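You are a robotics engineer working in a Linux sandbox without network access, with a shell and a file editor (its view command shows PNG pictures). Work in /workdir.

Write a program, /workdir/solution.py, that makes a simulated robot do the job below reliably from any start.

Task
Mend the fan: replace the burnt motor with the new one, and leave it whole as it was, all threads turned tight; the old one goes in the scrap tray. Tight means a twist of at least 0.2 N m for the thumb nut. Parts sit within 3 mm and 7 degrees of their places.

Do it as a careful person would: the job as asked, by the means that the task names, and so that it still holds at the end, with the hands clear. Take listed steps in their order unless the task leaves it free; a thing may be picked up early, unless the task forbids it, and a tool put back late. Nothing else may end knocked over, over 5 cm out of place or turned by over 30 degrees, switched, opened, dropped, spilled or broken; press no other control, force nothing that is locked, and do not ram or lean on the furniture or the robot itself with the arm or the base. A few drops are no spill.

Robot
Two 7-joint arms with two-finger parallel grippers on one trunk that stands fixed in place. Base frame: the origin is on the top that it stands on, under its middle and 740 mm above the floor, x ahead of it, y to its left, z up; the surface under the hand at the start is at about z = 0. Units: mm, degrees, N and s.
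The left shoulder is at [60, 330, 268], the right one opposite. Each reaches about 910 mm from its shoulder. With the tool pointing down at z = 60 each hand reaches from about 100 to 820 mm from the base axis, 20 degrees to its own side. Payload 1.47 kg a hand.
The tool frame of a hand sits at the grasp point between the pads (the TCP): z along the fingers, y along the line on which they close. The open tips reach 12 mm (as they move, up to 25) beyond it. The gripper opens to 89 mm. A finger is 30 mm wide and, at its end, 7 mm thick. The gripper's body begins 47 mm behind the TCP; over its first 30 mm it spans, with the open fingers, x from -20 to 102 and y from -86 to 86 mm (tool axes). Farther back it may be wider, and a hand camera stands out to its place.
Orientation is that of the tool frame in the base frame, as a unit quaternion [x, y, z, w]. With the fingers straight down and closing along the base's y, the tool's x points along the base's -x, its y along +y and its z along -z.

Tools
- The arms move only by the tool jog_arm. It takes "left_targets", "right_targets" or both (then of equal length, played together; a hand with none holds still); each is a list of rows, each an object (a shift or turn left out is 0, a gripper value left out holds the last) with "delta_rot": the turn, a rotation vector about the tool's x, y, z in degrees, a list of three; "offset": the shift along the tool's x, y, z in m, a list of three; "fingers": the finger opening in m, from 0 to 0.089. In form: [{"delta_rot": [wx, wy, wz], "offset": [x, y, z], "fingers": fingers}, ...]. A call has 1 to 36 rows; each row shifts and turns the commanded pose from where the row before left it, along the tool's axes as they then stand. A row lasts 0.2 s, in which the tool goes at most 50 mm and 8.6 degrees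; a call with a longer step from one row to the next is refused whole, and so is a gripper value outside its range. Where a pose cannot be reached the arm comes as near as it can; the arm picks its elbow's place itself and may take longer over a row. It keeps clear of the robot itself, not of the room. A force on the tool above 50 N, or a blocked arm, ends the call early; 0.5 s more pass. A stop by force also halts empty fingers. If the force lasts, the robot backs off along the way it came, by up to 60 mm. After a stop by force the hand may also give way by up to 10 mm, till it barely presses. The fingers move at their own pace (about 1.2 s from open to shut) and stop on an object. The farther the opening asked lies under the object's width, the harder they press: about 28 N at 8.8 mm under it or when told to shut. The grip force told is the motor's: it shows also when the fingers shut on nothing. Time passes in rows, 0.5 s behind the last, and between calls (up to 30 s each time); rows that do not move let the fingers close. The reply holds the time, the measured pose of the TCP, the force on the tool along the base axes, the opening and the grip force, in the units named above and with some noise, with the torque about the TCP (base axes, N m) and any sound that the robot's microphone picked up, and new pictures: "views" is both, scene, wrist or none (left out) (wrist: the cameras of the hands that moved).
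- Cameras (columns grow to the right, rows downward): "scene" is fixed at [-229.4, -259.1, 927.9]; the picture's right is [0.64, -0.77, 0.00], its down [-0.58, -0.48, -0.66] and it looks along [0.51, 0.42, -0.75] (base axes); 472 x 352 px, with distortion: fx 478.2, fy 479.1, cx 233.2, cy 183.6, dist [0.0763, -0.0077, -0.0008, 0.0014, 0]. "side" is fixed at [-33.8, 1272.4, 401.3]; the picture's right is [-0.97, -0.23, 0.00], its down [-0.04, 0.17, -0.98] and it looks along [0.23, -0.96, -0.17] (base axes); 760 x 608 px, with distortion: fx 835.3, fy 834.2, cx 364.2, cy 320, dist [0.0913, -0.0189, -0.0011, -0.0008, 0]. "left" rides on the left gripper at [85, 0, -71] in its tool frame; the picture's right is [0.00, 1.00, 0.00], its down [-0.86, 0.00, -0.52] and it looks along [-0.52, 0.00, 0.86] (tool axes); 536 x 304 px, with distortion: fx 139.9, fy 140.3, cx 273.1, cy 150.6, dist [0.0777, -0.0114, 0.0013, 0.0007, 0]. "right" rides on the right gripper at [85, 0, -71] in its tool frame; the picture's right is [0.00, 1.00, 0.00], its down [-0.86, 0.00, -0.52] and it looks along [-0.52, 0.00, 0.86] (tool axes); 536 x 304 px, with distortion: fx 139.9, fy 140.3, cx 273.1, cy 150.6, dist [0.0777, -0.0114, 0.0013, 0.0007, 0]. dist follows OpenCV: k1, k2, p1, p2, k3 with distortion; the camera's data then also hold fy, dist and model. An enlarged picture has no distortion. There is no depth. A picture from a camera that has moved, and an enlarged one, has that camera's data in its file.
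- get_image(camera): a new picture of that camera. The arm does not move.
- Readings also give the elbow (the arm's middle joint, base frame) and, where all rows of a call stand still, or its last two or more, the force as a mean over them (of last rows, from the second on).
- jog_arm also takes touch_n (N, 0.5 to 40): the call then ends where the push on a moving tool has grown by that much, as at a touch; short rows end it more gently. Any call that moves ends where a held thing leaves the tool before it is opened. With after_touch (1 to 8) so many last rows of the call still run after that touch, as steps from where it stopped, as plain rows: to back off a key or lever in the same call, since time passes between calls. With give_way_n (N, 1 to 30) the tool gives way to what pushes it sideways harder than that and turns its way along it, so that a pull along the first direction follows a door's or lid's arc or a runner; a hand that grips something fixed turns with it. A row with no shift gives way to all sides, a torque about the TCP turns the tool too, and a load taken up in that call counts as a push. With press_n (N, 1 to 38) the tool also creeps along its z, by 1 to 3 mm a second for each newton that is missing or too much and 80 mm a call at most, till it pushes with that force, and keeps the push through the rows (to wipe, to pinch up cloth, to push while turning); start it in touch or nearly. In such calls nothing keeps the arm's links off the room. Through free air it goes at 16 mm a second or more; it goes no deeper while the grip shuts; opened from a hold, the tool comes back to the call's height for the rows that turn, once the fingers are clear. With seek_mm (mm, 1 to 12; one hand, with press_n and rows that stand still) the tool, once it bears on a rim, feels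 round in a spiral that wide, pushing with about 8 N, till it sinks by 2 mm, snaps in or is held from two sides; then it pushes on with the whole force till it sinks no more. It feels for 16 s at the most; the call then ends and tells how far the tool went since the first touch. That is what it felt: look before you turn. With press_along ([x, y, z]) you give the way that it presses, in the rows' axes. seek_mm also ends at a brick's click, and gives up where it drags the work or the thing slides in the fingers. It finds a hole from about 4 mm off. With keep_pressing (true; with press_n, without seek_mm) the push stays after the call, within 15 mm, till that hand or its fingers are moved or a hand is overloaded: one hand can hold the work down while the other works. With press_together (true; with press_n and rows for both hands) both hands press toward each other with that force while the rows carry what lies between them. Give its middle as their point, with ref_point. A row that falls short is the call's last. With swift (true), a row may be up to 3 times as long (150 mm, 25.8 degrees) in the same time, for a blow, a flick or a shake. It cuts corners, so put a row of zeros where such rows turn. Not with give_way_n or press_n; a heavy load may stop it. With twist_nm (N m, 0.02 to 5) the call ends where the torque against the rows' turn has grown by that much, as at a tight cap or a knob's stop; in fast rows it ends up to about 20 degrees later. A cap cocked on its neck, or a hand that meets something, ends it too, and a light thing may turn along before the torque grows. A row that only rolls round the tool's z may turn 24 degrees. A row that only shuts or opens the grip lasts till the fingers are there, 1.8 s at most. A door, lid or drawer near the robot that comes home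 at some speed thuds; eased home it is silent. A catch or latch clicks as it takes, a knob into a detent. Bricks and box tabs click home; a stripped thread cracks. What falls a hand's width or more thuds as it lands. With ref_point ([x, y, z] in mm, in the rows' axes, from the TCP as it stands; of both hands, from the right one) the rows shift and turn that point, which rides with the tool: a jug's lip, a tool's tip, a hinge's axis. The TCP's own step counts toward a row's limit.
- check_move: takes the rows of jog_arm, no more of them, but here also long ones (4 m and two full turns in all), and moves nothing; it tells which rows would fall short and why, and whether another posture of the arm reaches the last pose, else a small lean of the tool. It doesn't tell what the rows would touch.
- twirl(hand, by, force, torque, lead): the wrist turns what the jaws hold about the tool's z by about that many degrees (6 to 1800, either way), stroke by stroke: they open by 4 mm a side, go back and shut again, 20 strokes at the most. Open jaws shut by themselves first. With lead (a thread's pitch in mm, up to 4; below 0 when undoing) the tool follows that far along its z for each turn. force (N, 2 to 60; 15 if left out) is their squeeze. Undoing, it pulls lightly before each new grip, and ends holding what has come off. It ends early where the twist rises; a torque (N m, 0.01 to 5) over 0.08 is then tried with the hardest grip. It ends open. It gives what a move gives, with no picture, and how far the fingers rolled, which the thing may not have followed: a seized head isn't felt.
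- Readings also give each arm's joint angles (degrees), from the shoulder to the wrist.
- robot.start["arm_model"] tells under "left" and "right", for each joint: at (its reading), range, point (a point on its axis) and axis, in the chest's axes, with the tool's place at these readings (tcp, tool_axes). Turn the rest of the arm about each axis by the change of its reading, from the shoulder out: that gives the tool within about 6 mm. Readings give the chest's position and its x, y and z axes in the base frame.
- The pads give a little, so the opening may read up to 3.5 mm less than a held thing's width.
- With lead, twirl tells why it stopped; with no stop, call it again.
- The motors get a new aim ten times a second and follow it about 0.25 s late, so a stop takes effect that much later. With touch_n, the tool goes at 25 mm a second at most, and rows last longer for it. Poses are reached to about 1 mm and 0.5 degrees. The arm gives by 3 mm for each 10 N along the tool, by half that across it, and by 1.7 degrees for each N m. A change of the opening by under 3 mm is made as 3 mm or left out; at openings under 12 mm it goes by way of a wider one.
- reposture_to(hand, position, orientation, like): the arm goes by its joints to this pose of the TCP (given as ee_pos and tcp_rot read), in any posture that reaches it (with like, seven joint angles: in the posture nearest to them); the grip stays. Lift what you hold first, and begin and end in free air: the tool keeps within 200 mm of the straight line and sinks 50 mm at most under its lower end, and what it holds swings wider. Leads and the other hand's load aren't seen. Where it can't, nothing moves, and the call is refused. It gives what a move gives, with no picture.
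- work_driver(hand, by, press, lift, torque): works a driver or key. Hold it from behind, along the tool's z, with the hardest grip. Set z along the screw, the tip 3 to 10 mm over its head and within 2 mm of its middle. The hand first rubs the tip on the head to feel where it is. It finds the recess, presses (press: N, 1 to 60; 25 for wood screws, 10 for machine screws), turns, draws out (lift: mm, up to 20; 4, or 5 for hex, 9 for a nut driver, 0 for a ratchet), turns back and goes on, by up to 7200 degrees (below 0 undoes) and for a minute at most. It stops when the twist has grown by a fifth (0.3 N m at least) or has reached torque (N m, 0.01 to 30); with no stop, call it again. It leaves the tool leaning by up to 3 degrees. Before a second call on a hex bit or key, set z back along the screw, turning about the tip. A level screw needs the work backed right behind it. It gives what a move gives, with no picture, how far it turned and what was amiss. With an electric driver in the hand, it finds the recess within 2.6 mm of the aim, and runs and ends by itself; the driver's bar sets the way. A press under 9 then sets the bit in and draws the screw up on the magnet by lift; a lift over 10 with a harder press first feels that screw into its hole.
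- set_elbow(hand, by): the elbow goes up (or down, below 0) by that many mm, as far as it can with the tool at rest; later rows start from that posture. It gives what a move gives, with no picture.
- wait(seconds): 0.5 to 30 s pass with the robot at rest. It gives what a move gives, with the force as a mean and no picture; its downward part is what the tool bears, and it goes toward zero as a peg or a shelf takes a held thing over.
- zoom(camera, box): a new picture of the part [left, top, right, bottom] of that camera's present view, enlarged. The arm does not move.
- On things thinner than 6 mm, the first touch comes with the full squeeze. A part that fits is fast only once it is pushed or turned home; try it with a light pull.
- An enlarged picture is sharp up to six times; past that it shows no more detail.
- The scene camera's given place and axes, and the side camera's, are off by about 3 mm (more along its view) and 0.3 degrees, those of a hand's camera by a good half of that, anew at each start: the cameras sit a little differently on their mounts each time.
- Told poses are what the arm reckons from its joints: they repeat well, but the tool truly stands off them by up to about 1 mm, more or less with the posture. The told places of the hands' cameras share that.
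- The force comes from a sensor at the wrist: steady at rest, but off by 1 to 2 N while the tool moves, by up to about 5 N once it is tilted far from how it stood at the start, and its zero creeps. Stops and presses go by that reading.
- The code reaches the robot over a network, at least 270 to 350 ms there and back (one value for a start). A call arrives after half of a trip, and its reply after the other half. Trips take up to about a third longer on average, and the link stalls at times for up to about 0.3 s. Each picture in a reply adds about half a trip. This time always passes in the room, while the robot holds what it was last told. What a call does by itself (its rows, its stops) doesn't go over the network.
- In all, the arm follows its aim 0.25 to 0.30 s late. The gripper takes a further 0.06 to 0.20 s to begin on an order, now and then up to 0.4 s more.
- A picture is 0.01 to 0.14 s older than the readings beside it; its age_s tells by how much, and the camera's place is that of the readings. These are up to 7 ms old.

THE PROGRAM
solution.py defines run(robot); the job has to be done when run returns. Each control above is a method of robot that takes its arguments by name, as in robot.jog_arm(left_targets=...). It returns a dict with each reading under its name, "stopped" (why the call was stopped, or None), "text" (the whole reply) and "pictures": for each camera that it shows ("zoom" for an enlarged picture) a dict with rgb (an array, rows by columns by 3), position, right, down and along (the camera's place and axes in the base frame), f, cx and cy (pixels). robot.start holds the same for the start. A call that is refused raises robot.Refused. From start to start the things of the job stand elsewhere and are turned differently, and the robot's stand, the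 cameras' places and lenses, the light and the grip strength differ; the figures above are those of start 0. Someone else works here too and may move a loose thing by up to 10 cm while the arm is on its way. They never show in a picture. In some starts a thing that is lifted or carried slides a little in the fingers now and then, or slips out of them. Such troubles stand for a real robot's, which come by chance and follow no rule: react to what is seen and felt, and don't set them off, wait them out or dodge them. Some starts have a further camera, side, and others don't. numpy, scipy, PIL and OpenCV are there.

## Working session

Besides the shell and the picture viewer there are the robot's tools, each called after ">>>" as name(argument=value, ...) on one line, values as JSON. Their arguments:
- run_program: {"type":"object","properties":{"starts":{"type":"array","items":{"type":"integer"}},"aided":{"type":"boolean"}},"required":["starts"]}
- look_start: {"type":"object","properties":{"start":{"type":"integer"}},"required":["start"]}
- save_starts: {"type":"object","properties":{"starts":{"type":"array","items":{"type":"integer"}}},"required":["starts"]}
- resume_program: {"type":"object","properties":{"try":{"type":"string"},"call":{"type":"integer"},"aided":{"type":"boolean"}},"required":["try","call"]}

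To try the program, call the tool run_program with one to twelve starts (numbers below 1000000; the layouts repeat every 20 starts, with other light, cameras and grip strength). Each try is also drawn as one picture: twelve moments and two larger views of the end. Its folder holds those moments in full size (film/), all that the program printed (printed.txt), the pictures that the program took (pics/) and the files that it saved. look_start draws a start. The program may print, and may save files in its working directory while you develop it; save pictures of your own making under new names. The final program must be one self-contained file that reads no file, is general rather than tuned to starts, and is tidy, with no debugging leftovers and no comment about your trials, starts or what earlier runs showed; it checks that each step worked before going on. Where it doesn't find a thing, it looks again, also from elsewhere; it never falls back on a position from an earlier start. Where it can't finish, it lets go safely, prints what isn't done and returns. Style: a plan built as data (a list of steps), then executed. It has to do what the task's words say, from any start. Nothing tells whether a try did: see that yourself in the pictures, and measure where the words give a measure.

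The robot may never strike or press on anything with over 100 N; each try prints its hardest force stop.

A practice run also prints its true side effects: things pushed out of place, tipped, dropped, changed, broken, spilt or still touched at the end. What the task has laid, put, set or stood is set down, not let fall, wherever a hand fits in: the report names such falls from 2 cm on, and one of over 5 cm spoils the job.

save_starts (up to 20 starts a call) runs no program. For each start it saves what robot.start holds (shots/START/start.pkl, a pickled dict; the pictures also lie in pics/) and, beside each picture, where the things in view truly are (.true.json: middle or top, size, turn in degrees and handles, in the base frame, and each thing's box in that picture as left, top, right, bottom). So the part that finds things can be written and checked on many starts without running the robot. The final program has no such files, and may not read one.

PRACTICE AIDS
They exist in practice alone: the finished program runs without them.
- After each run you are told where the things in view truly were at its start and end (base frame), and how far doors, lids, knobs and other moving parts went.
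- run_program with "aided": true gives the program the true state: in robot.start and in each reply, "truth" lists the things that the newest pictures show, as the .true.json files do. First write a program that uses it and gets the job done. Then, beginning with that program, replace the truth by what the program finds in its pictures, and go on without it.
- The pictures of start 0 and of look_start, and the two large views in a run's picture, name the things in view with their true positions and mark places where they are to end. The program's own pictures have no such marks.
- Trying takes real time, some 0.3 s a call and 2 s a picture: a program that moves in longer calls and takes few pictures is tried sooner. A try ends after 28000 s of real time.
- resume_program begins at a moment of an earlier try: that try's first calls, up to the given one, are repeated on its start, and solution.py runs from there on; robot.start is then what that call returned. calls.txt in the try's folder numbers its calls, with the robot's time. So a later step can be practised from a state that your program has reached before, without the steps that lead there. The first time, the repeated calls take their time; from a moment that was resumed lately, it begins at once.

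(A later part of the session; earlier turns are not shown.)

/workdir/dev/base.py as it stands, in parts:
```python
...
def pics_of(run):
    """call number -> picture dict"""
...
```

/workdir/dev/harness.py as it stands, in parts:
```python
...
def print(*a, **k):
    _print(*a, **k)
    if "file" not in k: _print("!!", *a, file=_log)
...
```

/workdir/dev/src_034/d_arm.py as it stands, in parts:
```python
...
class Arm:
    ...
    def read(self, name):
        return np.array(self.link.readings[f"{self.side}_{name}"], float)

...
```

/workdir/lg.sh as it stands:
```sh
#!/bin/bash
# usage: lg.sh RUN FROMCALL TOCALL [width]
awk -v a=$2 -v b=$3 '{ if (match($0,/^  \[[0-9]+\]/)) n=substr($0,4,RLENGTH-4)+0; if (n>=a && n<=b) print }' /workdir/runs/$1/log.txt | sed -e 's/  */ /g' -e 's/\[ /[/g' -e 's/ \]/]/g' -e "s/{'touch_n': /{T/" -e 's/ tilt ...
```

```bash
cd /workdir && for s in 7 17 19; do echo "##### $s"; grep "^==\|^!!\|hunt \|found [a-z]* *[a-z]* \(table\|fan\|astray\)\|TEST" runs/034_start$s/log.txt | grep -v REFUSED | sed -e 's/  */ /g' | cut -c1-150 | uniq | tail -n +8 | head -48; done
```

```text
##### 7
== unscrew ['second nut'] call 182 real 663 cpu 15
!! Beginning a step again: the second nut slipped out of the fingers
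 hunt second nut last [296.4 -50.2 178.6] y42.4
 found second nut table [300.5 -42.3 0. ] y-141.3 mid [300.5 -42.3 8.3] cpu 10 TRUE [([300.0, -43.0, 9.0], 0), ([320.0, 46.0, 9.0], 0)]
== take_off ['bridge'] call 267 real 1034 cpu 29
!! Beginning a step again: the second nut is not where it was
 hunt second nut last [300.5 -42.3 0. ] y-141.3
 found second nut table [299.6 -42.5 0. ] y73.4 mid [299.6 -42.5 8.2] cpu 10 TRUE [([300.0, -43.0, 9.0], 0), ([320.0, 46.0, 9.0], 0)]
!! Beginning a step again: the bridge slipped out of the fingers
 hunt bridge last [ 476.2 -345.4 332. ] y-143.2 l10.3
 found bridge table [ 433.4 -383. 0. ] y153.3 mid [ 433.4 -383. 6.2] cpu 2 TRUE [([433.0, -383.0, 6.0], 0)]
== take_off ['grommet'] call 309 real 1175 cpu 42
== scrap ['burnt motor'] call 334 real 1224 cpu 44
 TEST DROP ('burnt motor', 'scrap') 50 0 0
!! Beginning a step again: the burnt motor slipped out of the fingers
 hunt burnt motor last [179.8 61.8 66.4] y-0.0
 found burnt motor fan [180.1 62. 6. ] y-0.0 mid [193.6 62. 47.1] cpu 51 TRUE [([193.0, 62.0, 47.0], 0)]
== put_in ['new motor'] call 388 real 1413 cpu 101
!! Beginning a step again: the fingers met something on their way to the new motor
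 hunt new motor last [270.5 228.3 0. ] y91.5
 found new motor table [270.6 228.6 0. ] y90.7 mid [270.4 242.1 41.1] cpu 2 TRUE [([270.0, 242.0, 41.0], 0)]
== put_in ['grommet'] call 438 real 1491 cpu 104
 TEST DROP ('grommet', 'put_in') 60 0 0
!! Beginning a step again: the grommet slipped out of the fingers
 hunt grommet last [173.8 192.4 59.6] y45.2
 found grommet table [173.5 192. 0. ] y-24.5 mid [173.5 192. 7.4] cpu 9 TRUE [([173.0, 192.0, 7.0], 0)]
== put_in ['bridge'] call 496 real 1590 cpu 114
== screw_on ['first nut'] call 526 real 1640 cpu 115
!! Beginning a step again: the fingers missed the first nut
 hunt first nut last [320.6 46.1 0. ] y-45.0
 found first nut table [313.4 113.8 0. ] y-17.4 mid [313.4 113.8 8.2] cpu 8 TRUE [([300.0, -43.0, 9.0], 0), ([314.0, 113.0, 9.0], 0)]
== screw_on ['second nut'] call 639 real 1971 cpu 126
== put_in ['wheel'] call 734 real 2299 cpu 130
 TEST DROP ('wheel', 'put_in') 60 0 0
!! Beginning a step again: the wheel slipped out of the fingers
 hunt wheel last [ 193.8 -122.6 59.6] y85.9
 found wheel table [ 191.9 -118.9 0. ] y83.8 mid [ 193. -117.9 14.7] cpu 2 TRUE [([193.0, -120.0, 16.0], 0)]
== snap_on ['guard'] call 793 real 2395 cpu 134
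== clear_hands [] call 836 real 2478 cpu 137
!! The fan is mended.
##### 17
== unscrew ['second nut'] call 196 real 653 cpu 14
== take_off ['bridge'] call 279 real 1008 cpu 16
== take_off ['grommet'] call 304 real 1067 cpu 17
 TEST DROP ('grommet', 'take_off') 10 0 0
!! Beginning a step again: the grommet slipped out of the fingers
 hunt grommet last [180.2 7.5 97.7] y0.6
 found grommet fan [180.4 7.6 38. ] y0.6 mid [180.4 7.6 45.4] cpu 22 TRUE [([180.0, 8.0, 45.0], 0)]
== scrap ['burnt motor'] call 356 real 1224 cpu 42
 TEST DROP ('burnt motor', 'scrap') 10 0 0
!! Beginning a step again: the burnt motor did not come to stand
!! Beginning a step again: the grommet is not where it was
!! Beginning a step again: the second nut is not where it was
!! Beginning a step again: the first nut is not where it was
 hunt burnt motor last [110. 163. 0.] y0.0
 found burnt motor astray [108.8 161. 1. ] y0.5 l9.6 mid [122.7 167.9 41.4] cpu 2 TRUE [([123.0, 168.0, 43.0], 10)]
 hunt burnt motor last [ 89. 163. 0.] y45.0
 found burnt motor table [ 87.8 158.7 0. ] y52.0 mid [ 96.1 169.3 41.1] cpu 4 TRUE [([92.0, 173.0, 43.0], 8)]
 hunt grommet last [110.1 141.6 0. ] y45.0
 found grommet astray [175.6 10.5 26.1] y-32.0 l165.7 mid [177.2 9.5 18.9] cpu 9 TRUE [([110.0, 141.0, 7.0], 0)]
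!! Beginning a step again: the fingers missed the grommet
 hunt grommet last [175.6 10.5 26.1] y-32.0 l165.7
!! Beginning a step again: the grommet is not to be found
 hunt grommet last [175.6 10.5 26.1] y-32.0 l165.7
 found grommet astray [ 495.8 -221.6 10.9] y40.0 l83.6 mid [ 501.5 -216.9 11.7] cpu 34 TRUE [([110.0, 141.0, 7.0], 0)]
!! Beginning a step again: no hand can get at the grommet
 hunt grommet last [ 495.8 -221.6 10.9] y40.0 l83.6
!! Giving up: the grommet is not to be found
!! Not done: scrap burnt motor; put in new motor; put in grommet; put in bridge; screw on first nut; screw on second nut; put in wheel; snap on guard;
##### 19
 hunt wheel last [181.2 -43.2 168.8] y-0.6
 found wheel fan [180.9 -43.2 70. ] y-0.5 mid [182.1 -44.2 84.7] cpu 60 TRUE [([181.0, -43.0, 86.0], 0)]
== note_layout ['burnt motor', 'bridge', 'first nut', 'second nut'] call 125 real 421 cpu 70
== unscrew ['first nut'] call 129 real 430 cpu 71
 TEST DROP ('first nut', 'unscrew') 60 0 0
!! Beginning a step again: the first nut slipped out of the fingers
 hunt first nut last [180.5 -94.9 132. ] y0.0
 found first nut astray [-21.2 -78.5 5.9] y53.8 l48.6 mid [-17.6 -73.5 11.4] cpu 11 TRUE [([180.0, 13.0, 60.0], 0), ([-18.0, -74.0, 11.0], 49)]
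!! Beginning a step again: no hand can get at the first nut
 hunt first nut last [-21.2 -78.5 5.9] y53.8 l48.6
 found first nut astray [-21.5 -78.6 5.5] y54.2 l48.0 mid [-18. -73.6 11. ] cpu 10 TRUE [([180.0, 13.0, 60.0], 0), ([-18.0, -74.0, 11.0], 49)]
!! Beginning a step again: no hand can get at the first nut
 hunt first nut last [-21.5 -78.6 5.5] y54.2 l48.0
 found first nut astray [-21.4 -78.6 5.7] y54.2 l48.3 mid [-17.8 -73.6 11.1] cpu 11 TRUE [([180.0, 13.0, 60.0], 0), ([-18.0, -74.0, 11.0], 49)]
!! Beginning a step again: no hand can get at the first nut
 hunt first nut last [-21.4 -78.6 5.7] y54.2 l48.3
 found first nut astray [-21.4 -78.8 5.6] y54.3 l49.1 mid [-17.8 -73.7 11. ] cpu 11 TRUE [([180.0, 13.0, 60.0], 0), ([-18.0, -74.0, 11.0], 49)]
!! Beginning a step again: no hand can get at the first nut
 hunt first nut last [-21.4 -78.8 5.6] y54.3 l49.1
 found first nut astray [-21.2 -78.6 5.8] y54.0 l48.5 mid [-17.6 -73.6 11.2] cpu 10 TRUE [([180.0, 13.0, 60.0], 0), ([-18.0, -74.0, 11.0], 49)]
!! Beginning a step again: no hand can get at the first nut
 hunt first nut last [-21.2 -78.6 5.8] y54.0 l48.5
 found first nut astray [-21.8 -78.5 5.6] y53.6 l48.7 mid [-18.1 -73.5 11. ] cpu 10 TRUE [([180.0, 13.0, 60.0], 0), ([-18.0, -74.0, 11.0], 49)]
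!! Beginning a step again: no hand can get at the first nut
 hunt first nut last [-21.8 -78.5 5.6] y53.6 l48.7
 found first nut astray [-21.2 -78.8 6.2] y54.8 l49.5 mid [-17.6 -73.7 11.5] cpu 10 TRUE [([180.0, 13.0, 60.0], 0), ([-18.0, -74.0, 11.0], 49)]
!! Giving up: no hand can get at the first nut
!! Not done: unscrew first nut; unscrew second nut; take off bridge; take off grommet; scrap burnt motor; put in new motor; put in grommet; put in bri
```

```bash
cd /workdir && ./lg.sh 034_start17 356 420 180 | sed -e 's/ j=\[[^]]*\]//' | grep -v "jog_1 \|repo" | head -70
```

```text
 [358] t=760 r jog_2 [0.058] p=[202.5 7.9 205.6] y1 l20.0 F=[0.1 -0.3 0.5] T=-0.01 w=57.6 g=0.0 
 fit confirm #360 frame s=0.90 like=0.89 [180.8 7.7 -0.] y0.5 d=[0.3 -0. 0.] [0. 0. -0.1] ERR [0.8 -0.3 -0.] 0.5
 [361] t=762 r jog_3 p=[202.9 8.5 117.7] y1 l20.0 F=[0.3 -0.4 0.3] T=-0.03 w=57.6 g=0.0 
 [362] t=767 r jog_19 {T6} p=[202.4 8.2 42.2] y1 l20.0 F=[-0.1 -0.2 0.3] T=0.00 w=57.6 g=0.0 
 [364] t=770 r jog_2 [0.0] p=[202.5 8.3 42.5] y1 l20.0 F=[-0.4 -0.2 0.8] T=0.01 w=46.1 g=27.5 
 [365] t=771 r jog_5 {T9} p=[202.5 7.5 53.] y1 l20.0 F=[0.3 -0.4 -2.6] T=-0.02 w=46.1 g=27.2 
 TEST DROP ('burnt motor', 'scrap') 10 0 0
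 [366] t=773 r jog_3 p=[202.6 7.9 63.1] y1 l20.0 F=[0. 0. -2.5] T=-0.01 w=46.1 g=27.2 
 [368] t=776 r jog_5 [0.054, 0] p=[202.6 8.1 63.1] y1 l20.0 F=[0.5 0.2 0.3] T=-0.02 w=32.0 g=27.9 
 [369] t=780 r jog_12 {T12} p=[202.5 8.1 108.] y1 l20.0 F=[0. -0.1 -2.5] T=0.00 w=32.0 g=27.4 
 [370] t=782 r jog_5 p=[202.9 7.8 205.3] y1 l20.0 F=[0.3 -0.2 -2.6] T=0.00 w=32.0 g=28.1 
 fit confirm #372 tray s=0.62 like=0.62 [240.3 -351.1 0.] y-179.7 d=[1.2 0.2 0.] [0. 0. -0.] ERR [0.3 -1.1 0.] 0.3
 fit check_grip #373 burnt motor s=0.23 like=0.10 [238.9 -351.6 167.2] y0.0 l0.5 d=[0.5 0.2 0.8] [-0.1 0.4 -0.3] ERR [1.9 -1.6 20.2] 0.0
 fit check_grip #373 burnt motor s=0.46 like=0.15 [239.2 -351.5 154.8] y-0.2 l5.8 d=[5. 0.1 12.4] [-0.2 -5.9 -0.5] ERR [2.2 -1.5 7.8] -0.2
 [375] t=787 r jog_5 p=[266.9 -350.4 96.9] y1 l25.8 F=[-0.3 -0.3 -2.6] T=-0.01 w=32.0 g=27.8 
 [376] t=790 r jog_7 {T4} p=[266.7 -350.3 63.9] y1 l25.8 F=[-0.1 0. -2.7] T=0.00 w=32.0 g=27.9 
 [377] t=791 r jog_14 {T2.5} p=[266.7 -350.4 63.9] y1 l25.8 F=[-0.1 -0.1 -2.4] T=0.00 w=32.0 g=28.6 @2 TOUCH 
!! Beginning a step again: the burnt motor did not come to stand
 [378] t=794 r jog_12 {T12} p=[266.6 -351.3 108.8] y1 l25.8 F=[-0.1 -0.4 -2.6] T=-0.03 w=32.0 g=27.9 
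 [379] t=796 r jog_5 p=[266.5 -350.5 204.8] y1 l25.8 F=[0. -0.1 -2.7] T=-0.01 w=32.0 g=27.9 
 fit confirm #383 grommet s=0.00 like=0.00 [110.1 141.6 0.] y45.0 d=[0. 0. 0.] [0. 0. 0.] ERR [0.1 -0.4 0.] 0.0
!! Beginning a step again: the grommet is not where it was
 fit confirm #387 second nut s=0.00 like=0.00 [171.8 162.5 0.] y90.0 d=[0. 0. 0.] [0. 0. 0.] ERR [-0.2 -0.5 0.] 0.0
!! Beginning a step again: the second nut is not where it was
 fit confirm #392 first nut s=0.00 like=0.00 [257.1 142.6 0.] y0.0 d=[0. 0. 0.] [0. 0. 0.] ERR [0.1 0.6 0.] 0.0
!! Beginning a step again: the first nut is not where it was
 [397] t=816 r jog_5 p=[136.9 163.5 92.9] y1 l26.0 F=[0.3 -0.5 -2.8] T=-0.03 w=32.0 g=28.5 
 [398] t=818 r jog_7 {T4} p=[136.3 162.9 59.7] y1 l26.0 F=[-0.1 -0.2 -2.] T=0.00 w=32.0 g=27.7 
 [399] t=820 r jog_14 {T2.5} p=[136.2 162.8 59.5] y1 l26.0 F=[0.1 -0.4 -2.6] T=-0.02 w=32.0 g=27.6 @3 TOUCH 
 [400] t=822 r jog_2 [0.058] p=[136.4 163.2 59.6] y1 l26.0 F=[0.3 -0.3 0.2] T=-0.01 w=57.6 g=0.1 
 [401] t=825 r jog_12 {T12} p=[136.8 163.2 104.8] y1 l25.9 F=[0. -0.9 0.5] T=-0.05 w=57.6 g=0.1 
 [402] t=827 r jog_6 p=[136.8 163.2 205.3] y1 l25.8 F=[0.1 -0.3 0.2] T=-0.02 w=57.6 g=0.0 
 hunt burnt motor last [110. 163. 0.] y0.0
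 look_round [123.5 163. 0.] 170 [404, 408]
 search ['BURNT_MOTOR'] [(0.92, [112.0, 163.0], -9), (0.62, [286.0, 225.0], 128), (0.61, [20.0, 33.0], -80)]
 look_round [124.8 160.8 41.1] 98 [410, 414]
 found burnt motor astray [108.8 161. 1.] y0.5 l9.6 mid [122.7 167.9 41.4] cpu 2 TRUE [([123.0, 168.0, 43.0], 10)]
 grip burnt motor cost 42.3 right makeshift True short 0.0 tool [113.6 166.1 73.9] y167.3 l167.0
 [416] t=852 r jog_2 [0.016] p=[116.9 168.3 205.] y-61 l12.9 F=[0.1 -0.7 0.2] T=-0.03 w=16.6 g=0.1 
 [418] t=854 r jog_3 p=[117.5 168.1 119.] y-61 l12.9 F=[-0.1 -0.4 0.5] T=-0.03 w=16.6 g=0.1 
 [419] t=857 r jog_12 {T6} p=[113.4 165.9 74.] y-61 l12.9 F=[0.3 -0.6 0.4] T=-0.03 w=16.6 g=0.0 
```

```bash
cd /workdir && cat > /tmp/v.py <<'E'
exec(open('/workdir/dev/base.py').read())
P=pics_of('034_start5')
f=P[274]; print(f)
P17=pics_of('034_start17')
print([k for k in P17 if 356<k<420])
im=cv2.imread(f); print(im.shape)
cv2.imwrite('/workdir/pics/m.png',im)
E
python /tmp/v.py; sed -n '/^def L(n)/,$p' dev/dims.py | head -60
```

```text
/workdir/runs/034_start5/pics/321_zoom.png
[360, 372, 373, 381, 382, 383, 385, 386, 387, 390, 391, 392, 394, 395, 404, 408, 410, 414]
(306, 536, 3)
def L(n): return pickle.load(open('/workdir/runs/'+n+'.pkl','rb'))
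def overlay(view, bodies, k=2, crop=True):
    im = cv2.resize((255*(view.rgb/255)**.7).astype(np.uint8), None, fx=k, fy=k, interpolation=cv2.INTER_CUBIC)
    allp=[]
    for i,(sh,po) in enumerate(bodies):
        _,px,n,_ = view.edges(sh,po,[b for j,b in enumerate(bodies) if j!=i])
        o,w = view.nearest_edges(px,n)
        for p,ww in zip(px,w):
            cv2.circle(im,tuple(np.rint(((p+.5)*k-.5)*8).astype(int).tolist()),8,(0,255,0) if ww>.06 else (255,0,0),-1,cv2.LINE_AA,3)
        allp.append(px)
    if crop and len(np.vstack(allp)):
        a=np.vstack(allp); lo=np.maximum(0,(a.min(0)-12)*k).astype(int); hi=((a.max(0)+12)*k).astype(int)
        im=im[lo[1]:hi[1],lo[0]:hi[0]]
    return im
def tile(ims,cols=3,size=(520,420),name='/workdir/pics/m.png',labels=None):
    W,H=size; rows=(len(ims)+cols-1)//cols
    M=np.zeros((H*rows,W*min(cols,len(ims)),3),np.uint8)
    for k,i in enumerate(ims):
        s=min(W/i.shape[1],H/i.shape[0]); i=cv2.resize(i,(int(i.shape[1]*s),int(i.shape[0]*s)),interpolation=cv2.INTER_AREA if s<1 else cv2.INTER_CUBIC)
        M[(k//cols)*H:(k//cols)*H+i.shape[0],(k%cols)*W:(k%cols)*W+i.shape[1]]=i
        if labels: cv2.putText(M,labels[k],((k%cols)*W+3,(k//cols)*H+14),0,.45,(255,255,0),1,cv2.LINE_AA)
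    cv2.imwrite(name,M[:,:,::-1])
def fitdims(make, dims, items, doubt=1.0, rounds=8, free=(3,3,.3,.1,.1,3)):
    """items: [(view, pose, others)]"""
    names=list(dims); d=np.array([dims[n] for n in names],float); d0=d.copy()
    sh=make(**dims)
    poses=[fit(v,sh,p,[5,5,0,0,0,4],o)[0] for v,p,o in items]
    nd=len(d); st=np.zeros((len(items),6)); free=np.array(free)
    for r in range(rounds):
        sh=make(**dict(zip(names,d))); shs=[make(**dict(zip(names,d+1e-4*e))) for e in np.eye(nd)]
        N=np.zeros((nd+6*len(items),)*2); b=np.zeros(len(N))
        N[:nd,:nd]+=np.eye(nd)/doubt**2; b[:nd]-=(d-d0)/doubt**2
        for i,(v,_,o) in enumerate(items):
            po=poses[i]; e=po.inverse(v.eye)
            pts,px,nr,g=v.edges(sh,po,o); off,w=v.nearest_edges(px,nr,6 if r<4 else 4)
            base=sh.outline(e); idx=np.array([np.argmin(np.linalg.norm(base-q,axis=1)) for q in po.inverse(pts)])
            Jd=np.stack([(((s.outline(e)[idx]-base[idx])@po.R.T)*g).sum(1)/1e-4 if len(s.points)==len(sh.points) else 0*off for s in shs],1)
            J=np.zeros((len(pts),len(N))); J[:,:nd]=Jd; sl=slice(nd+6*i,nd+6*i+6); J[:,sl]=leverage(pts,g,po.t)
            N+=(J.T*w)@J; b+=(J.T*w)@off
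            N[sl,sl]+=np.diag(1/free**2); b[sl]-=st[i]/free**2
        x=np.linalg.solve(N,b); d+=x[:nd]
        for i in range(len(items)):
            c=x[nd+6*i:nd+6*i+6]; st[i]+=c; poses[i]=moved(poses[i],c,poses[i].t)
    sd=np.sqrt(np.diag(np.linalg.inv(N)))[:nd]
    print(', '.join(f'{n}={x:.2f}(±{s:.2f})' for n,x,s in zip(names,d,sd)))
    sh=make(**dict(zip(names,d)))
    for (v,p,o),po in zip(items,poses): print('  ',po.t-p.t,round(wrap(po.yaw-p.yaw),2),round(agreement(v,sh,po,o),2))
    return sh,poses
def truth_pose(p,name,k=0):
    t=[t for t in p['truth'] if t['name']==name][k]
    po=upright(*t['centre'][:2],t['foot_top_z'][0],t['yaw']+90)
    off={'new motor':(-14,0,0),'burnt motor':(-14,0,0),'fan wheel':(-0.6,1.2,0)}.get(name,(0,0,0))
    return po*Pose(off)

def joint(models, items, rounds=10, verbose=True, mounts=None):
    """models: {name:(make,dims,doubt)}; items: [(view, camkey, model, pose, sigma6, others_fn)]"""
    off={}; x0=[]; sg=[]
    for m,(mk,d,db) in models.items(): off[m]=slice(len(x0),len(x0)+len(d)); x0+=list(d.values()); sg+=[db]*len(d)
    for c in sorted({i[1] for i in items},key=str): off[c]=slice(len(x0),len(x0)+6); x0+=list((mounts or {}).get(c,[0]*6)); sg+=[4,4,4,.4,.4,.4] if 'side' in str(c) else [2,2,2,.2,.2,.2]
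    for k,i in enumerate(items): off[k]=slice(len(x0),len(x0)+6); x0+=[0]*6; sg+=list(i[4])
```

View /workdir/pics/m.png

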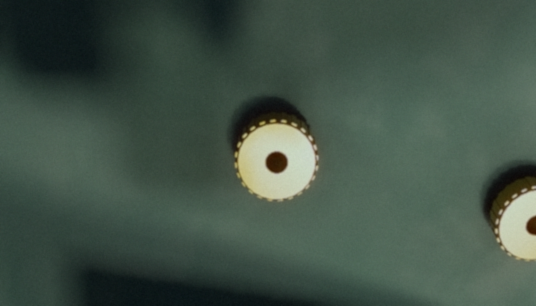

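```bash
cd /workdir && head -12 runs/034_start5/calls.txt; ls runs/034_start5/pics | sed -n '1,12p'; grep -c . runs/034_start5/calls.txt; grep "like=0\.[0-3]" runs/03[34]_*/log.txt | grep confirm | grep -v "s=0.0" | sed -e 's/  */ /g' | cut -c1-140 | head -30
```

```text
1 1.1 s jog_arm
2 2.3 s jog_arm
3 3.4 s reposture_to
4 5.9 s reposture_to
5 8.5 s reposture_to
6 12.0 s reposture_to
7 12.4 s get_image
8 12.8 s get_image
9 13.8 s zoom
10 14.5 s zoom
11 15.2 s zoom
12 16.9 s reposture_to
000_left.json
000_left.png
000_right.json
000_right.png
000_scene.json
000_scene.png
000_side.json
000_side.png
009_left.json
009_left.png
010_right.json
010_right.png
810
runs/033_start14/log.txt: fit confirm #341 burnt motor s=0.86 like=0.00 [ 239.5 -498.4 4. ] y-90.0 d=[-0.6 0.4 -0. ] [ 0. 0. -0.1] ERR [-1.5
runs/033_start14/log.txt: fit confirm #638 frame s=0.12 like=0.38 [ 173.7 -137.4 0. ] y2.2 d=[-8.1 4.1 0. ] [0. 0. 2.4] ERR [ 27.7 -11.4 0. 
runs/034_start0/log.txt: fit confirm #263 first nut s=0.87 like=0.00 [321.7 115. 0. ] y0.0 d=[ 0.3 -0.4 0. ] [0. 0. 0.] ERR [1.7 0. 0. ] 0.0
runs/034_start0/log.txt: fit confirm #343 burnt motor s=0.85 like=0.00 [ 240.1 -250.8 4. ] y0.3 d=[-0.1 -0.1 0. ] [0. 0. 0.4] ERR [1.1 0.2 0
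runs/034_start13/log.txt: fit confirm #75 guard s=0.68 like=0.27 [361.5 418.7 0. ] y-2.2 d=[-0.5 0.7 0. ] [ 0. 0. -2.2] ERR [-1.5 0.7 0. ] 7
runs/034_start13/log.txt: fit confirm #355 burnt motor s=0.84 like=0.00 [ 239.4 -298.6 4. ] y0.1 d=[-0.8 0.1 0. ] [ 0. 0. -0.] ERR [0.4 0.4 
runs/034_start17/log.txt: fit confirm #348 second nut s=0.82 like=0.00 [171.8 162.5 0. ] y90.0 d=[1.1 1.5 0. ] [0. 0. 0.] ERR [-0.2 -0.5 0. 
runs/034_start3/log.txt: fit confirm #378 burnt motor s=0.87 like=0.00 [ 238.9 -401.2 4. ] y0.1 d=[-1.4 -0.1 0. ] [0. 0. 0.] ERR [ 0.9 -0.2 
runs/034_start5/log.txt: fit confirm #274 second nut s=0.76 like=0.02 [ 445.9 -247.7 0. ] y-90.0 d=[-0.1 0.3 0. ] [0. 0. 0.] ERR [-0.1 0.3 0
runs/034_start5/log.txt: fit confirm #386 burnt motor s=0.80 like=0.00 [ 219.9 -201.3 4. ] y45.1 d=[ 0.1 -0.8 0. ] [0. 0. 0.2] ERR [ 0.8 -0.
runs/034_start7/log.txt: fit confirm #282 first nut s=0.86 like=0.12 [319.5 46.1 0. ] y-45.0 d=[-0.2 -0.8 0. ] [0. 0. 0.] ERR [-0.5 0.1 0. ]
runs/034_start7/log.txt: fit confirm #388 burnt motor s=0.82 like=0.00 [ 238.9 -298.9 4. ] y0.1 d=[-1.1 0. -0. ] [0. 0. 0.] ERR [-0.1 0.1 0.
```

```bash
cd /workdir && cat dev/slips.py; for r in 021 029 030 031 032 033 034; do python dev/slips.py $r 2>/dev/null | cut -c1-170; done | head -60; ls runs | tr '\n' ' '
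```

```text
import re,sys,glob
for f in sorted(glob.glob(f'runs/{sys.argv[1]}_start*/log.txt')):
    step=''; last={}; n=0; held={}
    out=[]
    for l in open(f):
        if l.startswith('=='): step=l[3:].split(' call')[0]
        m=re.match(r'\s+\[(\d+)\] t=(\d+) (\w) (\S+) (.*?)p=\[(.*?)\].* w=([\d.]+) g=([\d.]+)',l)
        if not m: continue
        c,t,s,what,opt,p,w,g=m.groups(); w=float(w); g=float(g)
        if '[0.0]' in opt: held[s]=(w,int(t),p) if w>5 else None; continue
        if re.search(r'\[0\.\d+\]',opt): held[s]=None; continue
        if held.get(s) and (g<22 or abs(w-held[s][0])>1.5 or 'thud' in l):
            out.append(f"   {step} [{c}] {what} dt={int(t)-held[s][1]} p={' '.join(p.split())} from {' '.join(held[s][2].split())} w={held[s][0]}->{w} g={g} {'thud' if 'thud' in l else ''}")
            held[s]=(w,)+held[s][1:] if w>3 else None
    print(f, c); print('\n'.join(out[:14]))
runs/021_start0/log.txt 507

runs/021_start1/log.txt 65

runs/021_start14/log.txt 116

runs/021_start16/log.txt 453

runs/021_start17/log.txt 563

runs/021_start18/log.txt 245

runs/021_start19/log.txt 124

runs/021_start2/log.txt 236

runs/021_start5/log.txt 60

runs/021_start9/log.txt 640

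runs/029_start0/log.txt 862
   put_in ['grommet'] [401] jog_34 dt=18 p=182. 112. 65. from 299.7 -114.9 27.2 w=13.5->24.7 g=27.9 
runs/029_start1/log.txt 381

runs/029_start11/log.txt 516

runs/029_start13/log.txt 428

runs/029_start14/log.txt 910
   take_off ['grommet'] [329] jog_21 dt=5 p=181. -140.5 114.9 from 181. -140.7 64.9 w=24.8->24.8 g=11.2 
   put_in ['grommet'] [423] jog_34 dt=23 p=179.6 -141.2 65.5 from 214.8 -281.4 27.5 w=14.0->24.8 g=27.6 
runs/029_start18/log.txt 572
   scrap ['burnt motor'] [359] jog_5 dt=2 p=203.2 6.5 53.3 from 203.5 6.9 42.6 w=45.9->45.9 g=1.0 
runs/029_start19/log.txt 488
   put_in ['grommet'] [426] jog_34 dt=17 p=178.3 -40.6 71.2 from 236.6 107.5 27.6 w=13.6->24.8 g=27.9 
   screw_on ['first nut'] [480] jog_9 dt=5 p=152.8 -184.1 205.4 from 153.3 -184.4 30.6 w=24.0->0.0 g=14.9 thud
runs/029_start2/log.txt 637
   unscrew ['second nut'] [286] jog_15 dt=3 p=179.6 65.8 100.1 from 179.4 65.2 88.9 w=24.9->0.0 g=17.4 
   put_in ['grommet'] [460] jog_34 dt=17 p=178.7 11.2 70.4 from 257.2 -194.7 27.2 w=13.7->24.9 g=28.0 
runs/029_start3/log.txt 819
   put_in ['grommet'] [423] jog_34 dt=22 p=177.8 -39.1 69.7 from 445.9 280. 27. w=14.4->24.2 g=27.8 
runs/029_start5/log.txt 438

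runs/029_start7/log.txt 506
   unscrew ['first nut'] [181] jog_5 dt=7 p=179.7 8.7 205.5 from 179.9 8.7 89.1 w=24.5->23.5 g=0.6 thud
   unscrew ['first nut'] [189] jog_1 dt=12 p=179.8 8.6 205.2 from 179.9 8.7 89.1 w=23.5->0.0 g=22.5 
   put_in ['grommet'] [472] jog_9 dt=5 p=506.9 319.7 205. from 507.8 320. 27.2 w=13.7->15.1 g=16.7 
   put_in ['grommet'] [478] jog_34 dt=18 p=180.6 63.5 78.4 from 507.8 320. 27.2 w=15.1->18.5 g=27.9 
   put_in ['grommet'] [503] jog_2 dt=84 p=182.5 62.9 77.4 from 507.8 320. 27.2 w=18.5->4.1 g=25.6 
runs/029_start9/log.txt 807
   put_in ['grommet'] [410] jog_34 dt=20 p=179.2 68.8 65.3 from 362.3 -34.3 27.3 w=14.0->24.7 g=27.9 
runs/030_start3/log.txt 109

runs/031_start5/log.txt 11

runs/032_start5/log.txt 93

runs/033_start1/log.txt 76
   take_off ['guard'] [53] jog_2 dt=7 p=179.9 160.1 205.5 from 180.2 160. 136.3 w=32.1->32.1 g=13.0 
runs/033_start14/log.txt 749
002_start19 003_start19 004_start16 005_start16 006_start0 007_start16 008_start16 009_start16 010_start16 011_start16 012_start16 013_start16 014_start16 015_start16 016_start16 017_start16 018_start14 018_start18 018_start2 018_start5 019_start0 019_start1 019_start14 019_start16 019_start17 019_start19 019_start2 019_start5 020_start0 020_start14 021_start0 021_start1 021_start14 021_start16 021_start17 021_start18 021_start19 021_start2 021_start5 021_start9 022_start14 023_start14 024_start14 025_start18 026_start18 027_start18 029_start0 029_start1 029_start11 029_start13 029_start14 029_start18 029_start19 029_start2 029_start3 029_start5 029_start7 029_start9 030_start3 031_start5 032_start5 033_start1 033_start14 034_start0 034_start1 034_start10 034_start11 034_start13 034_start17 034_start19 034_start2 034_start3 034_start5 034_start7 034_start9 
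```

```bash
cd /workdir && for s in 2 9 11; do echo "##### $s"; grep "^==\|^!!\|hunt \|found [a-z]* *[a-z]* \(table\|fan\|astray\)\|TEST" runs/034_start$s/log.txt | grep -v REFUSED | sed -e 's/  */ /g' | cut -c1-170 | uniq | tail -n +7 | head -16; done
```

```text
##### 2
== unscrew ['first nut'] call 105 real 296 cpu 11
 TEST DROP ('first nut', 'unscrew') 90 0 0
!! Beginning a step again: the first nut slipped out of the fingers
 hunt first nut last [179.9 -43.6 161.6] y0.2
 found first nut fan [179.6 -43.3 51.9] y0.1 mid [179.6 -43.3 60.2] cpu 13 TRUE [([180.0, 65.0, 60.0], 0), ([180.0, -43.0, 66.0], 0)]
!! Beginning a step again: the first nut is still on its thread
!! Giving up: the first nut is still on its thread
!! Not done: unscrew first nut; unscrew second nut; take off bridge; take off grommet; scrap burnt motor; put in new motor; put in grommet; put in bridge; screw on first 
##### 9
== unscrew ['first nut'] call 99 real 272 cpu 11
== unscrew ['second nut'] call 182 real 681 cpu 13
 TEST DROP ('second nut', 'unscrew') 40 0 0
!! Beginning a step again: the second nut slipped out of the fingers
 hunt second nut last [180.5 120.1 111.8] y-0.4
 found second nut fan [180.3 119.4 52. ] y-0.4 mid [180.3 119.4 60.2] cpu 86 TRUE [([180.0, 119.0, 66.0], 0), ([320.0, -14.0, 9.0], 0)]
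!! Beginning a step again: the second nut is still on its thread
!! Giving up: the second nut is still on its thread
!! Not done: unscrew second nut; take off bridge; take off grommet; scrap burnt motor; put in new motor; put in grommet; put in bridge; screw on first nut; screw on secon
##### 11
== unscrew ['first nut'] call 103 real 275 cpu 10
 TEST DROP ('first nut', 'unscrew') 15 0 0
!! Beginning a step again: the first nut slipped out of the fingers
 hunt first nut last [179.5 5.5 87. ] y0.3
 found first nut fan [179.8 6.1 52. ] y0.1 mid [179.8 6.1 60.2] cpu 37 TRUE [([180.0, 114.0, 60.0], 0), ([180.0, 6.0, 66.0], 0)]
!! Beginning a step again: the first nut is still on its thread
== unscrew ['second nut'] call 895 real 2548 cpu 67
 TEST DROP ('second nut', 'unscrew') 100 0 0
!! Beginning a step again: the second nut slipped out of the fingers
 hunt second nut last [170.6 111.8 171.9] y3.4
 found second nut fan [170.7 111.8 52. ] y3.3 mid [170.7 111.8 60.2] cpu 10 TRUE [([171.0, 112.0, 66.0], 0), ([299.0, -101.0, 9.0], 0)]
!! Beginning a step again: the second nut is still on its thread
!! Giving up: the second nut is still on its thread
!! Not done: unscrew second nut; take off bridge; take off grommet; scrap burnt motor; put in new motor; put in grommet; put in bridge; screw on first nut; screw on secon
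```

```bash
cd /workdir && ./lg.sh 034_start2 168 262 150 | sed -e 's/ j=\[[^]]*\]//' -e 's/ l0\.[0-9]//' | grep -v "repo\|look_round\|fit conf" | cut -c1-135 | head -90
```

```text
 [168] t=376 r jog_2 [0.0] p=[179.7 -43.5 79.9] y-28 F=[0.5 -0.6 0.3] T=-0.01 w=23.9 g=28.1 
 [169] t=382 r jog_23 {'twist_nm': 0.15} p=[179.6 -43.4 80.] y148 F=[0.6 -0.1 0.] T=0.00 w=23.9 g=28.0 
 [170] t=383 r jog_2 [0.0368] p=[179.7 -43.4 79.9] y148 F=[0.7 0. -0.1] T=0.00 w=36.9 g=0.1 
 [171] t=385 r jog_4 p=[179.7 -43.6 79.7] y60 F=[0.6 0.1 0.2] T=0.00 w=36.9 g=0.0 
 [172] t=386 r jog_1 p=[180.3 -43.6 86.1] y60 F=[0.8 0. 0.] T=0.00 w=36.9 g=0.0 
 [173] t=388 r jog_2 [0.0] p=[180.3 -43.5 86.] y60 F=[0.6 0.1 0.1] T=0.00 w=24.9 g=27.8 
 [174] t=392 r jog_15 {T4} p=[180.1 -43.6 100.4] y60 F=[0.8 0.3 -0.4] T=0.00 w=24.9 g=28.1 
 TEST DROP ('first nut', 'unscrew') 90 0 0
 [175] t=398 r jog_23 p=[180. -43.5 189.9] y60 F=[0.9 0.2 -0.4] T=0.00 w=24.9 g=28.0 
 [176] t=399 r jog_1 p=[179.9 -43.4 189.8] y60 F=[0.8 0.2 -0.5] T=0.00 w=24.9 g=27.7 
 [177] t=402 r jog_5 [0.032799999999999996, 0] p=[179.9 -43.4 189.8] y60 F=[0.8 0. 0.] T=0.00 w=0.0 g=23.2 heard: thud
 [178] t=404 r jog_4 p=[179.9 -43.4 189.8] y60 F=[0.9 0.1 0.] T=0.00 w=0.0 g=23.2 
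!! Beginning a step again: the first nut slipped out of the fingers
 [179] t=405 r jog_2 [0.014] p=[179.9 -43.4 189.8] y60 F=[0.9 0.1 0.] T=0.00 w=14.1 g=0.0 
 [180] t=407 r jog_3 {T12} p=[180.1 -43.6 201.9] y60 F=[0.8 0. 0.] T=0.00 w=14.1 g=0.0 
 [181] t=408 r jog_1 p=[179.8 -44.1 204.7] y60 F=[0.8 -0.1 0.] T=0.00 w=14.1 g=0.0 
 hunt first nut last [179.9 -43.6 161.6] y0.2
 found first nut fan [179.6 -43.3 51.9] y0.1 mid [179.6 -43.3 60.2] cpu 13 TRUE [([180.0, 65.0, 60.0], 0), ([180.0, -43.0, 66.0], 0)]
 grip first nut cost 17.7 right makeshift False short 0.0 tool [179.6 -43.3 79.8] y155.8 l180.0
 [191] t=445 r jog_2 [0.0368] p=[179.6 -43.7 205.] y60 F=[0.9 0.1 0.1] T=0.00 w=36.9 g=0.0 
 [194] t=447 r jog_3 p=[179.8 -42.4 106.3] y60 F=[0.5 0.1 -0.3] T=0.01 w=36.9 g=0.0 
 [195] t=450 r jog_7 {T6} p=[180.1 -42.8 79.5] y60 F=[0.9 0.1 0.] T=0.00 w=36.9 g=0.0 
 [196] t=451 r jog_1 p=[180.2 -42.8 79.8] y60 F=[1. 0.1 0.1] T=0.01 w=36.9 g=0.1 
 [197] t=452 r jog_1 p=[180.2 -42.8 79.8] y60 F=[0.9 0.1 0.1] T=0.00 w=36.9 g=0.1 
 [198] t=453 r jog_1 p=[180.2 -43.2 85.8] y60 F=[1. 0. 0.1] T=-0.01 w=36.9 g=0.0 
 [199] t=455 r jog_2 [0.0] p=[180.2 -43.2 85.7] y60 F=[1.3 0. 0.] T=0.01 w=24.3 g=28.4 
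 [200] t=457 r jog_15 {T4} p=[180.2 -43.2 85.7] y60 F=[1.1 -0.3 0.] T=0.02 w=24.3 g=27.9 @3 TOUCH 
 [201] t=459 r jog_2 [0.0368] p=[180.2 -43.2 85.7] y60 F=[1. 0. 0.1] T=0.00 w=37.2 g=0.1 
!! Beginning a step again: the first nut is still on its thread
 [202] t=462 r jog_12 {T12} p=[180.3 -43. 130.5] y60 F=[0.8 0.2 -0.1] T=-0.01 w=37.2 g=0.1 
 [203] t=464 r jog_4 p=[180.3 -43.4 205.2] y60 F=[0.8 0. -0.2] T=0.00 w=37.2 g=0.1 
 grip first nut cost 17.7 right makeshift False short 0.0 tool [179.8 -42.8 79.8] y95.8 l180.0
 [207] t=469 r jog_3 p=[180.2 -42.4 106.8] y120 F=[0.7 0. 0.] T=0.01 w=37.2 g=0.1 
 [208] t=472 r jog_7 {T6} p=[179.8 -42.6 80.2] y120 F=[0.9 -0.1 0.3] T=0.00 w=37.2 g=0.1 
 [209] t=473 r jog_1 p=[179.8 -42.7 80.3] y120 F=[0.9 0. 0.3] T=0.00 w=37.2 g=0.1 
 [210] t=475 r jog_5 p=[179.9 -43. 79.8] y32 F=[0.9 0. 0.] T=0.00 w=37.2 g=0.1 
 [211] t=476 r jog_1 p=[179.8 -43.2 83.9] y32 F=[1. 0.1 0.3] T=-0.01 w=37.2 g=0.0 
 [212] t=478 r jog_2 [0.0] p=[179.8 -43.2 83.8] y32 F=[1.1 -0.2 0.5] T=-0.03 w=23.9 g=27.6 
 [213] t=479 r jog_3 p=[179.9 -43.2 83.8] y32 F=[-1.4 -5.2 11.4] T=-0.04 w=23.9 g=28.3 
 [214] t=484 r jog_21 p=[180.3 -42.2 81.8] y71 F=[1.6 -0.5 3.8] T=-0.45 w=23.9 g=27.3 
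 [215] t=486 r jog_2 [0.0368] p=[179.5 -43. 79.8] y72 F=[0.7 0. 0.4] T=0.00 w=36.9 g=0.0 
 [216] t=488 r jog_2 p=[179.7 -43.3 80.1] y32 F=[0.9 0. 0.1] T=0.00 w=36.9 g=0.0 
 [217] t=490 r jog_2 [0.0] p=[179.7 -43.5 80.] y32 F=[1.4 -1. 0.2] T=0.00 w=23.6 g=28.0 
 [218] t=491 r jog_23 {'twist_nm': 0.15} p=[179.8 -43.4 80.] y33 F=[1.2 -0.2 0.2] T=0.01 w=23.9 g=27.9 @2 the torque gr
 [219] t=493 r jog_2 [0.0368] p=[179.8 -43.4 79.9] y33 F=[0.9 -0.1 0.3] T=0.00 w=36.9 g=0.1 
 [220] t=494 r jog_1 p=[179.8 -43.4 79.9] y32 F=[0.8 -0.1 0.2] T=0.00 w=36.9 g=0.1 
 [221] t=495 r jog_1 p=[179.7 -43.6 83.3] y32 F=[0.8 0.1 0.2] T=-0.01 w=36.9 g=0.1 
 [222] t=497 r jog_2 [0.0] p=[179.8 -43.5 83.3] y32 F=[0.8 0.3 0.3] T=-0.03 w=23.9 g=28.1 
 [223] t=498 r jog_3 p=[179.8 -43.5 83.3] y32 F=[-1. -3.5 8.5] T=-0.04 w=23.9 g=27.8 
 [224] t=504 r jog_21 p=[179.9 -42.5 81.5] y71 F=[1.1 -0.2 3.9] T=-0.44 w=23.9 g=27.8 
 [225] t=505 r jog_2 [0.0368] p=[180.2 -43.9 79.6] y72 F=[0.9 0. 0.3] T=0.00 w=36.9 g=0.0 
 [226] t=507 r jog_2 p=[179.9 -43.9 80.] y32 F=[1.1 -0.3 0.3] T=0.00 w=36.9 g=0.1 
 [227] t=509 r jog_2 [0.0] p=[179.7 -43.3 80.3] y32 F=[1. 0.4 0.4] T=0.01 w=23.6 g=28.2 
 [228] t=510 r jog_22 {'twist_nm': 0.15} p=[179.9 -43.3 80.3] y33 F=[1.2 0.5 0.2] T=0.01 w=23.9 g=27.6 @2 the torque g
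 [229] t=512 r jog_2 [0.0368] p=[179.9 -43.3 80.3] y33 F=[0.9 0. 0.2] T=0.00 w=36.9 g=0.0 
 [230] t=513 r jog_1 p=[179.9 -43.3 80.2] y32 F=[0.9 0.2 0.3] T=0.00 w=36.9 g=0.0 
 [231] t=514 r jog_1 p=[180.2 -43.2 83.9] y32 F=[0.9 -0.1 0.2] T=0.00 w=36.9 g=0.0 
 [232] t=516 r jog_2 [0.0] p=[180. -43.3 83.7] y32 F=[0.5 0.4 0.4] T=-0.03 w=23.9 g=27.6 
 [233] t=518 r jog_3 p=[180.1 -43.3 83.7] y32 F=[-1.1 -3.4 8.6] T=-0.03 w=23.9 g=27.4 
 [234] t=523 r jog_21 p=[180.1 -42.6 82.] y71 F=[0.7 0.2 4.] T=-0.43 w=23.9 g=27.7 
 [235] t=524 r jog_2 [0.0368] p=[180.2 -42.9 80.8] y72 F=[0.9 0.2 0.2] T=0.00 w=36.9 g=0.1 
 [236] t=526 r jog_2 p=[179.7 -43.3 80.3] y32 F=[1. 0. 0.4] T=0.00 w=36.9 g=0.1 
 [237] t=528 r jog_2 [0.0] p=[179.7 -43.4 80.] y32 F=[1.1 -0.1 0.6] T=0.01 w=23.6 g=28.0 
 [238] t=529 r jog_23 {'twist_nm': 0.15} p=[179.9 -43.3 80.] y32 F=[1.4 0.3 0.2] T=0.01 w=24.3 g=27.9 @2 the torque gr
 [239] t=531 r jog_2 [0.0368] p=[179.9 -43.3 79.9] y32 F=[0.9 -0.1 0.1] T=0.00 w=37.2 g=0.1 
 [240] t=532 r jog_1 p=[179.9 -43.3 79.9] y32 F=[0.8 0.1 0.2] T=0.00 w=37.2 g=0.0 
 [241] t=533 r jog_1 p=[179.9 -43.5 83.8] y32 F=[1. 0.1 0.4] T=0.01 w=37.2 g=0.0 
 [242] t=535 r jog_2 [0.0] p=[179.8 -43.6 83.6] y32 F=[0.5 0.7 0.4] T=-0.01 w=24.3 g=28.5 
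 [243] t=537 r jog_3 p=[179.8 -43.5 83.6] y32 F=[-1. -3.2 8.9] T=-0.01 w=24.3 g=28.6 
 [244] t=542 r jog_21 p=[180.4 -42.7 81.8] y71 F=[1.3 0. 4.] T=-0.45 w=23.9 g=27.9 
 [245] t=544 r jog_2 [0.0368] p=[179.7 -43.2 80.2] y72 F=[1. 0.1 0.2] T=-0.01 w=36.9 g=0.1 
 [246] t=545 r jog_2 p=[179.8 -43.3 79.9] y32 F=[0.7 0.3 0.7] T=-0.01 w=36.9 g=0.0 
 [247] t=547 r jog_2 [0.0] p=[179.8 -43.2 80.] y32 F=[1.4 -0.2 0.5] T=0.00 w=23.6 g=27.9 
 [248] t=548 r jog_22 {'twist_nm': 0.15} p=[179.8 -43.2 80.] y32 F=[0.5 0.1 0.4] T=0.01 w=24.3 g=28.3 @2 the torque gr
 [249] t=550 r jog_2 [0.0368] p=[179.9 -43.3 80.] y32 F=[1. 0.1 0.4] T=0.00 w=37.2 g=0.0 
 [250] t=551 r jog_1 p=[179.9 -43.2 80.] y32 F=[1. 0.1 0.4] T=0.00 w=37.2 g=0.0 
 [251] t=552 r jog_1 p=[179.7 -43.4 83.4] y32 F=[0.9 0. 0.2] T=-0.01 w=37.2 g=0.1 
 [252] t=554 r jog_2 [0.0] p=[179.8 -43.2 83.6] y32 F=[0.8 0.3 0.3] T=-0.01 w=24.3 g=27.7 
 [253] t=556 r jog_3 p=[179.9 -43.2 83.5] y32 F=[-1. -3.3 8.6] T=-0.01 w=24.3 g=27.3 
 [254] t=561 r jog_21 p=[180.3 -42.6 81.8] y71 F=[0.7 0.2 4.] T=-0.46 w=23.9 g=27.7 
 [255] t=563 r jog_2 [0.0368] p=[179.4 -43.6 79.7] y72 F=[0.7 0. 0.2] T=0.00 w=36.9 g=0.0 
 [256] t=564 r jog_2 p=[179.9 -43.5 79.6] y32 F=[0.8 0.2 0.3] T=0.00 w=36.9 g=0.0 
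 [257] t=566 r jog_2 [0.0] p=[179.7 -43.7 80.1] y32 F=[0.9 -0.3 0.5] T=-0.01 w=23.6 g=28.1 
 [258] t=568 r jog_23 {'twist_nm': 0.15} p=[180.2 -43.2 80.2] y33 F=[2. 0.5 0.1] T=0.01 w=23.9 g=27.7 @2 the torque gr
 [259] t=569 r jog_2 [0.0368] p=[180.2 -43.2 80.2] y33 F=[0.9 0. 0.2] T=0.00 w=36.9 g=0.1 
 [260] t=570 r jog_1 p=[180.1 -43.2 80.1] y32 F=[0.8 0.1 0.] T=0.00 w=36.9 g=0.1 
 [261] t=572 r jog_1 p=[179.9 -43.4 83.9] y32 F=[0.8 0.1 0.1] T=0.00 w=36.9 g=0.1 
 [262] t=574 r jog_2 [0.0] p=[179.9 -43.3 83.9] y32 F=[0.6 0.4 0.1] T=-0.03 w=23.9 g=27.7 
```

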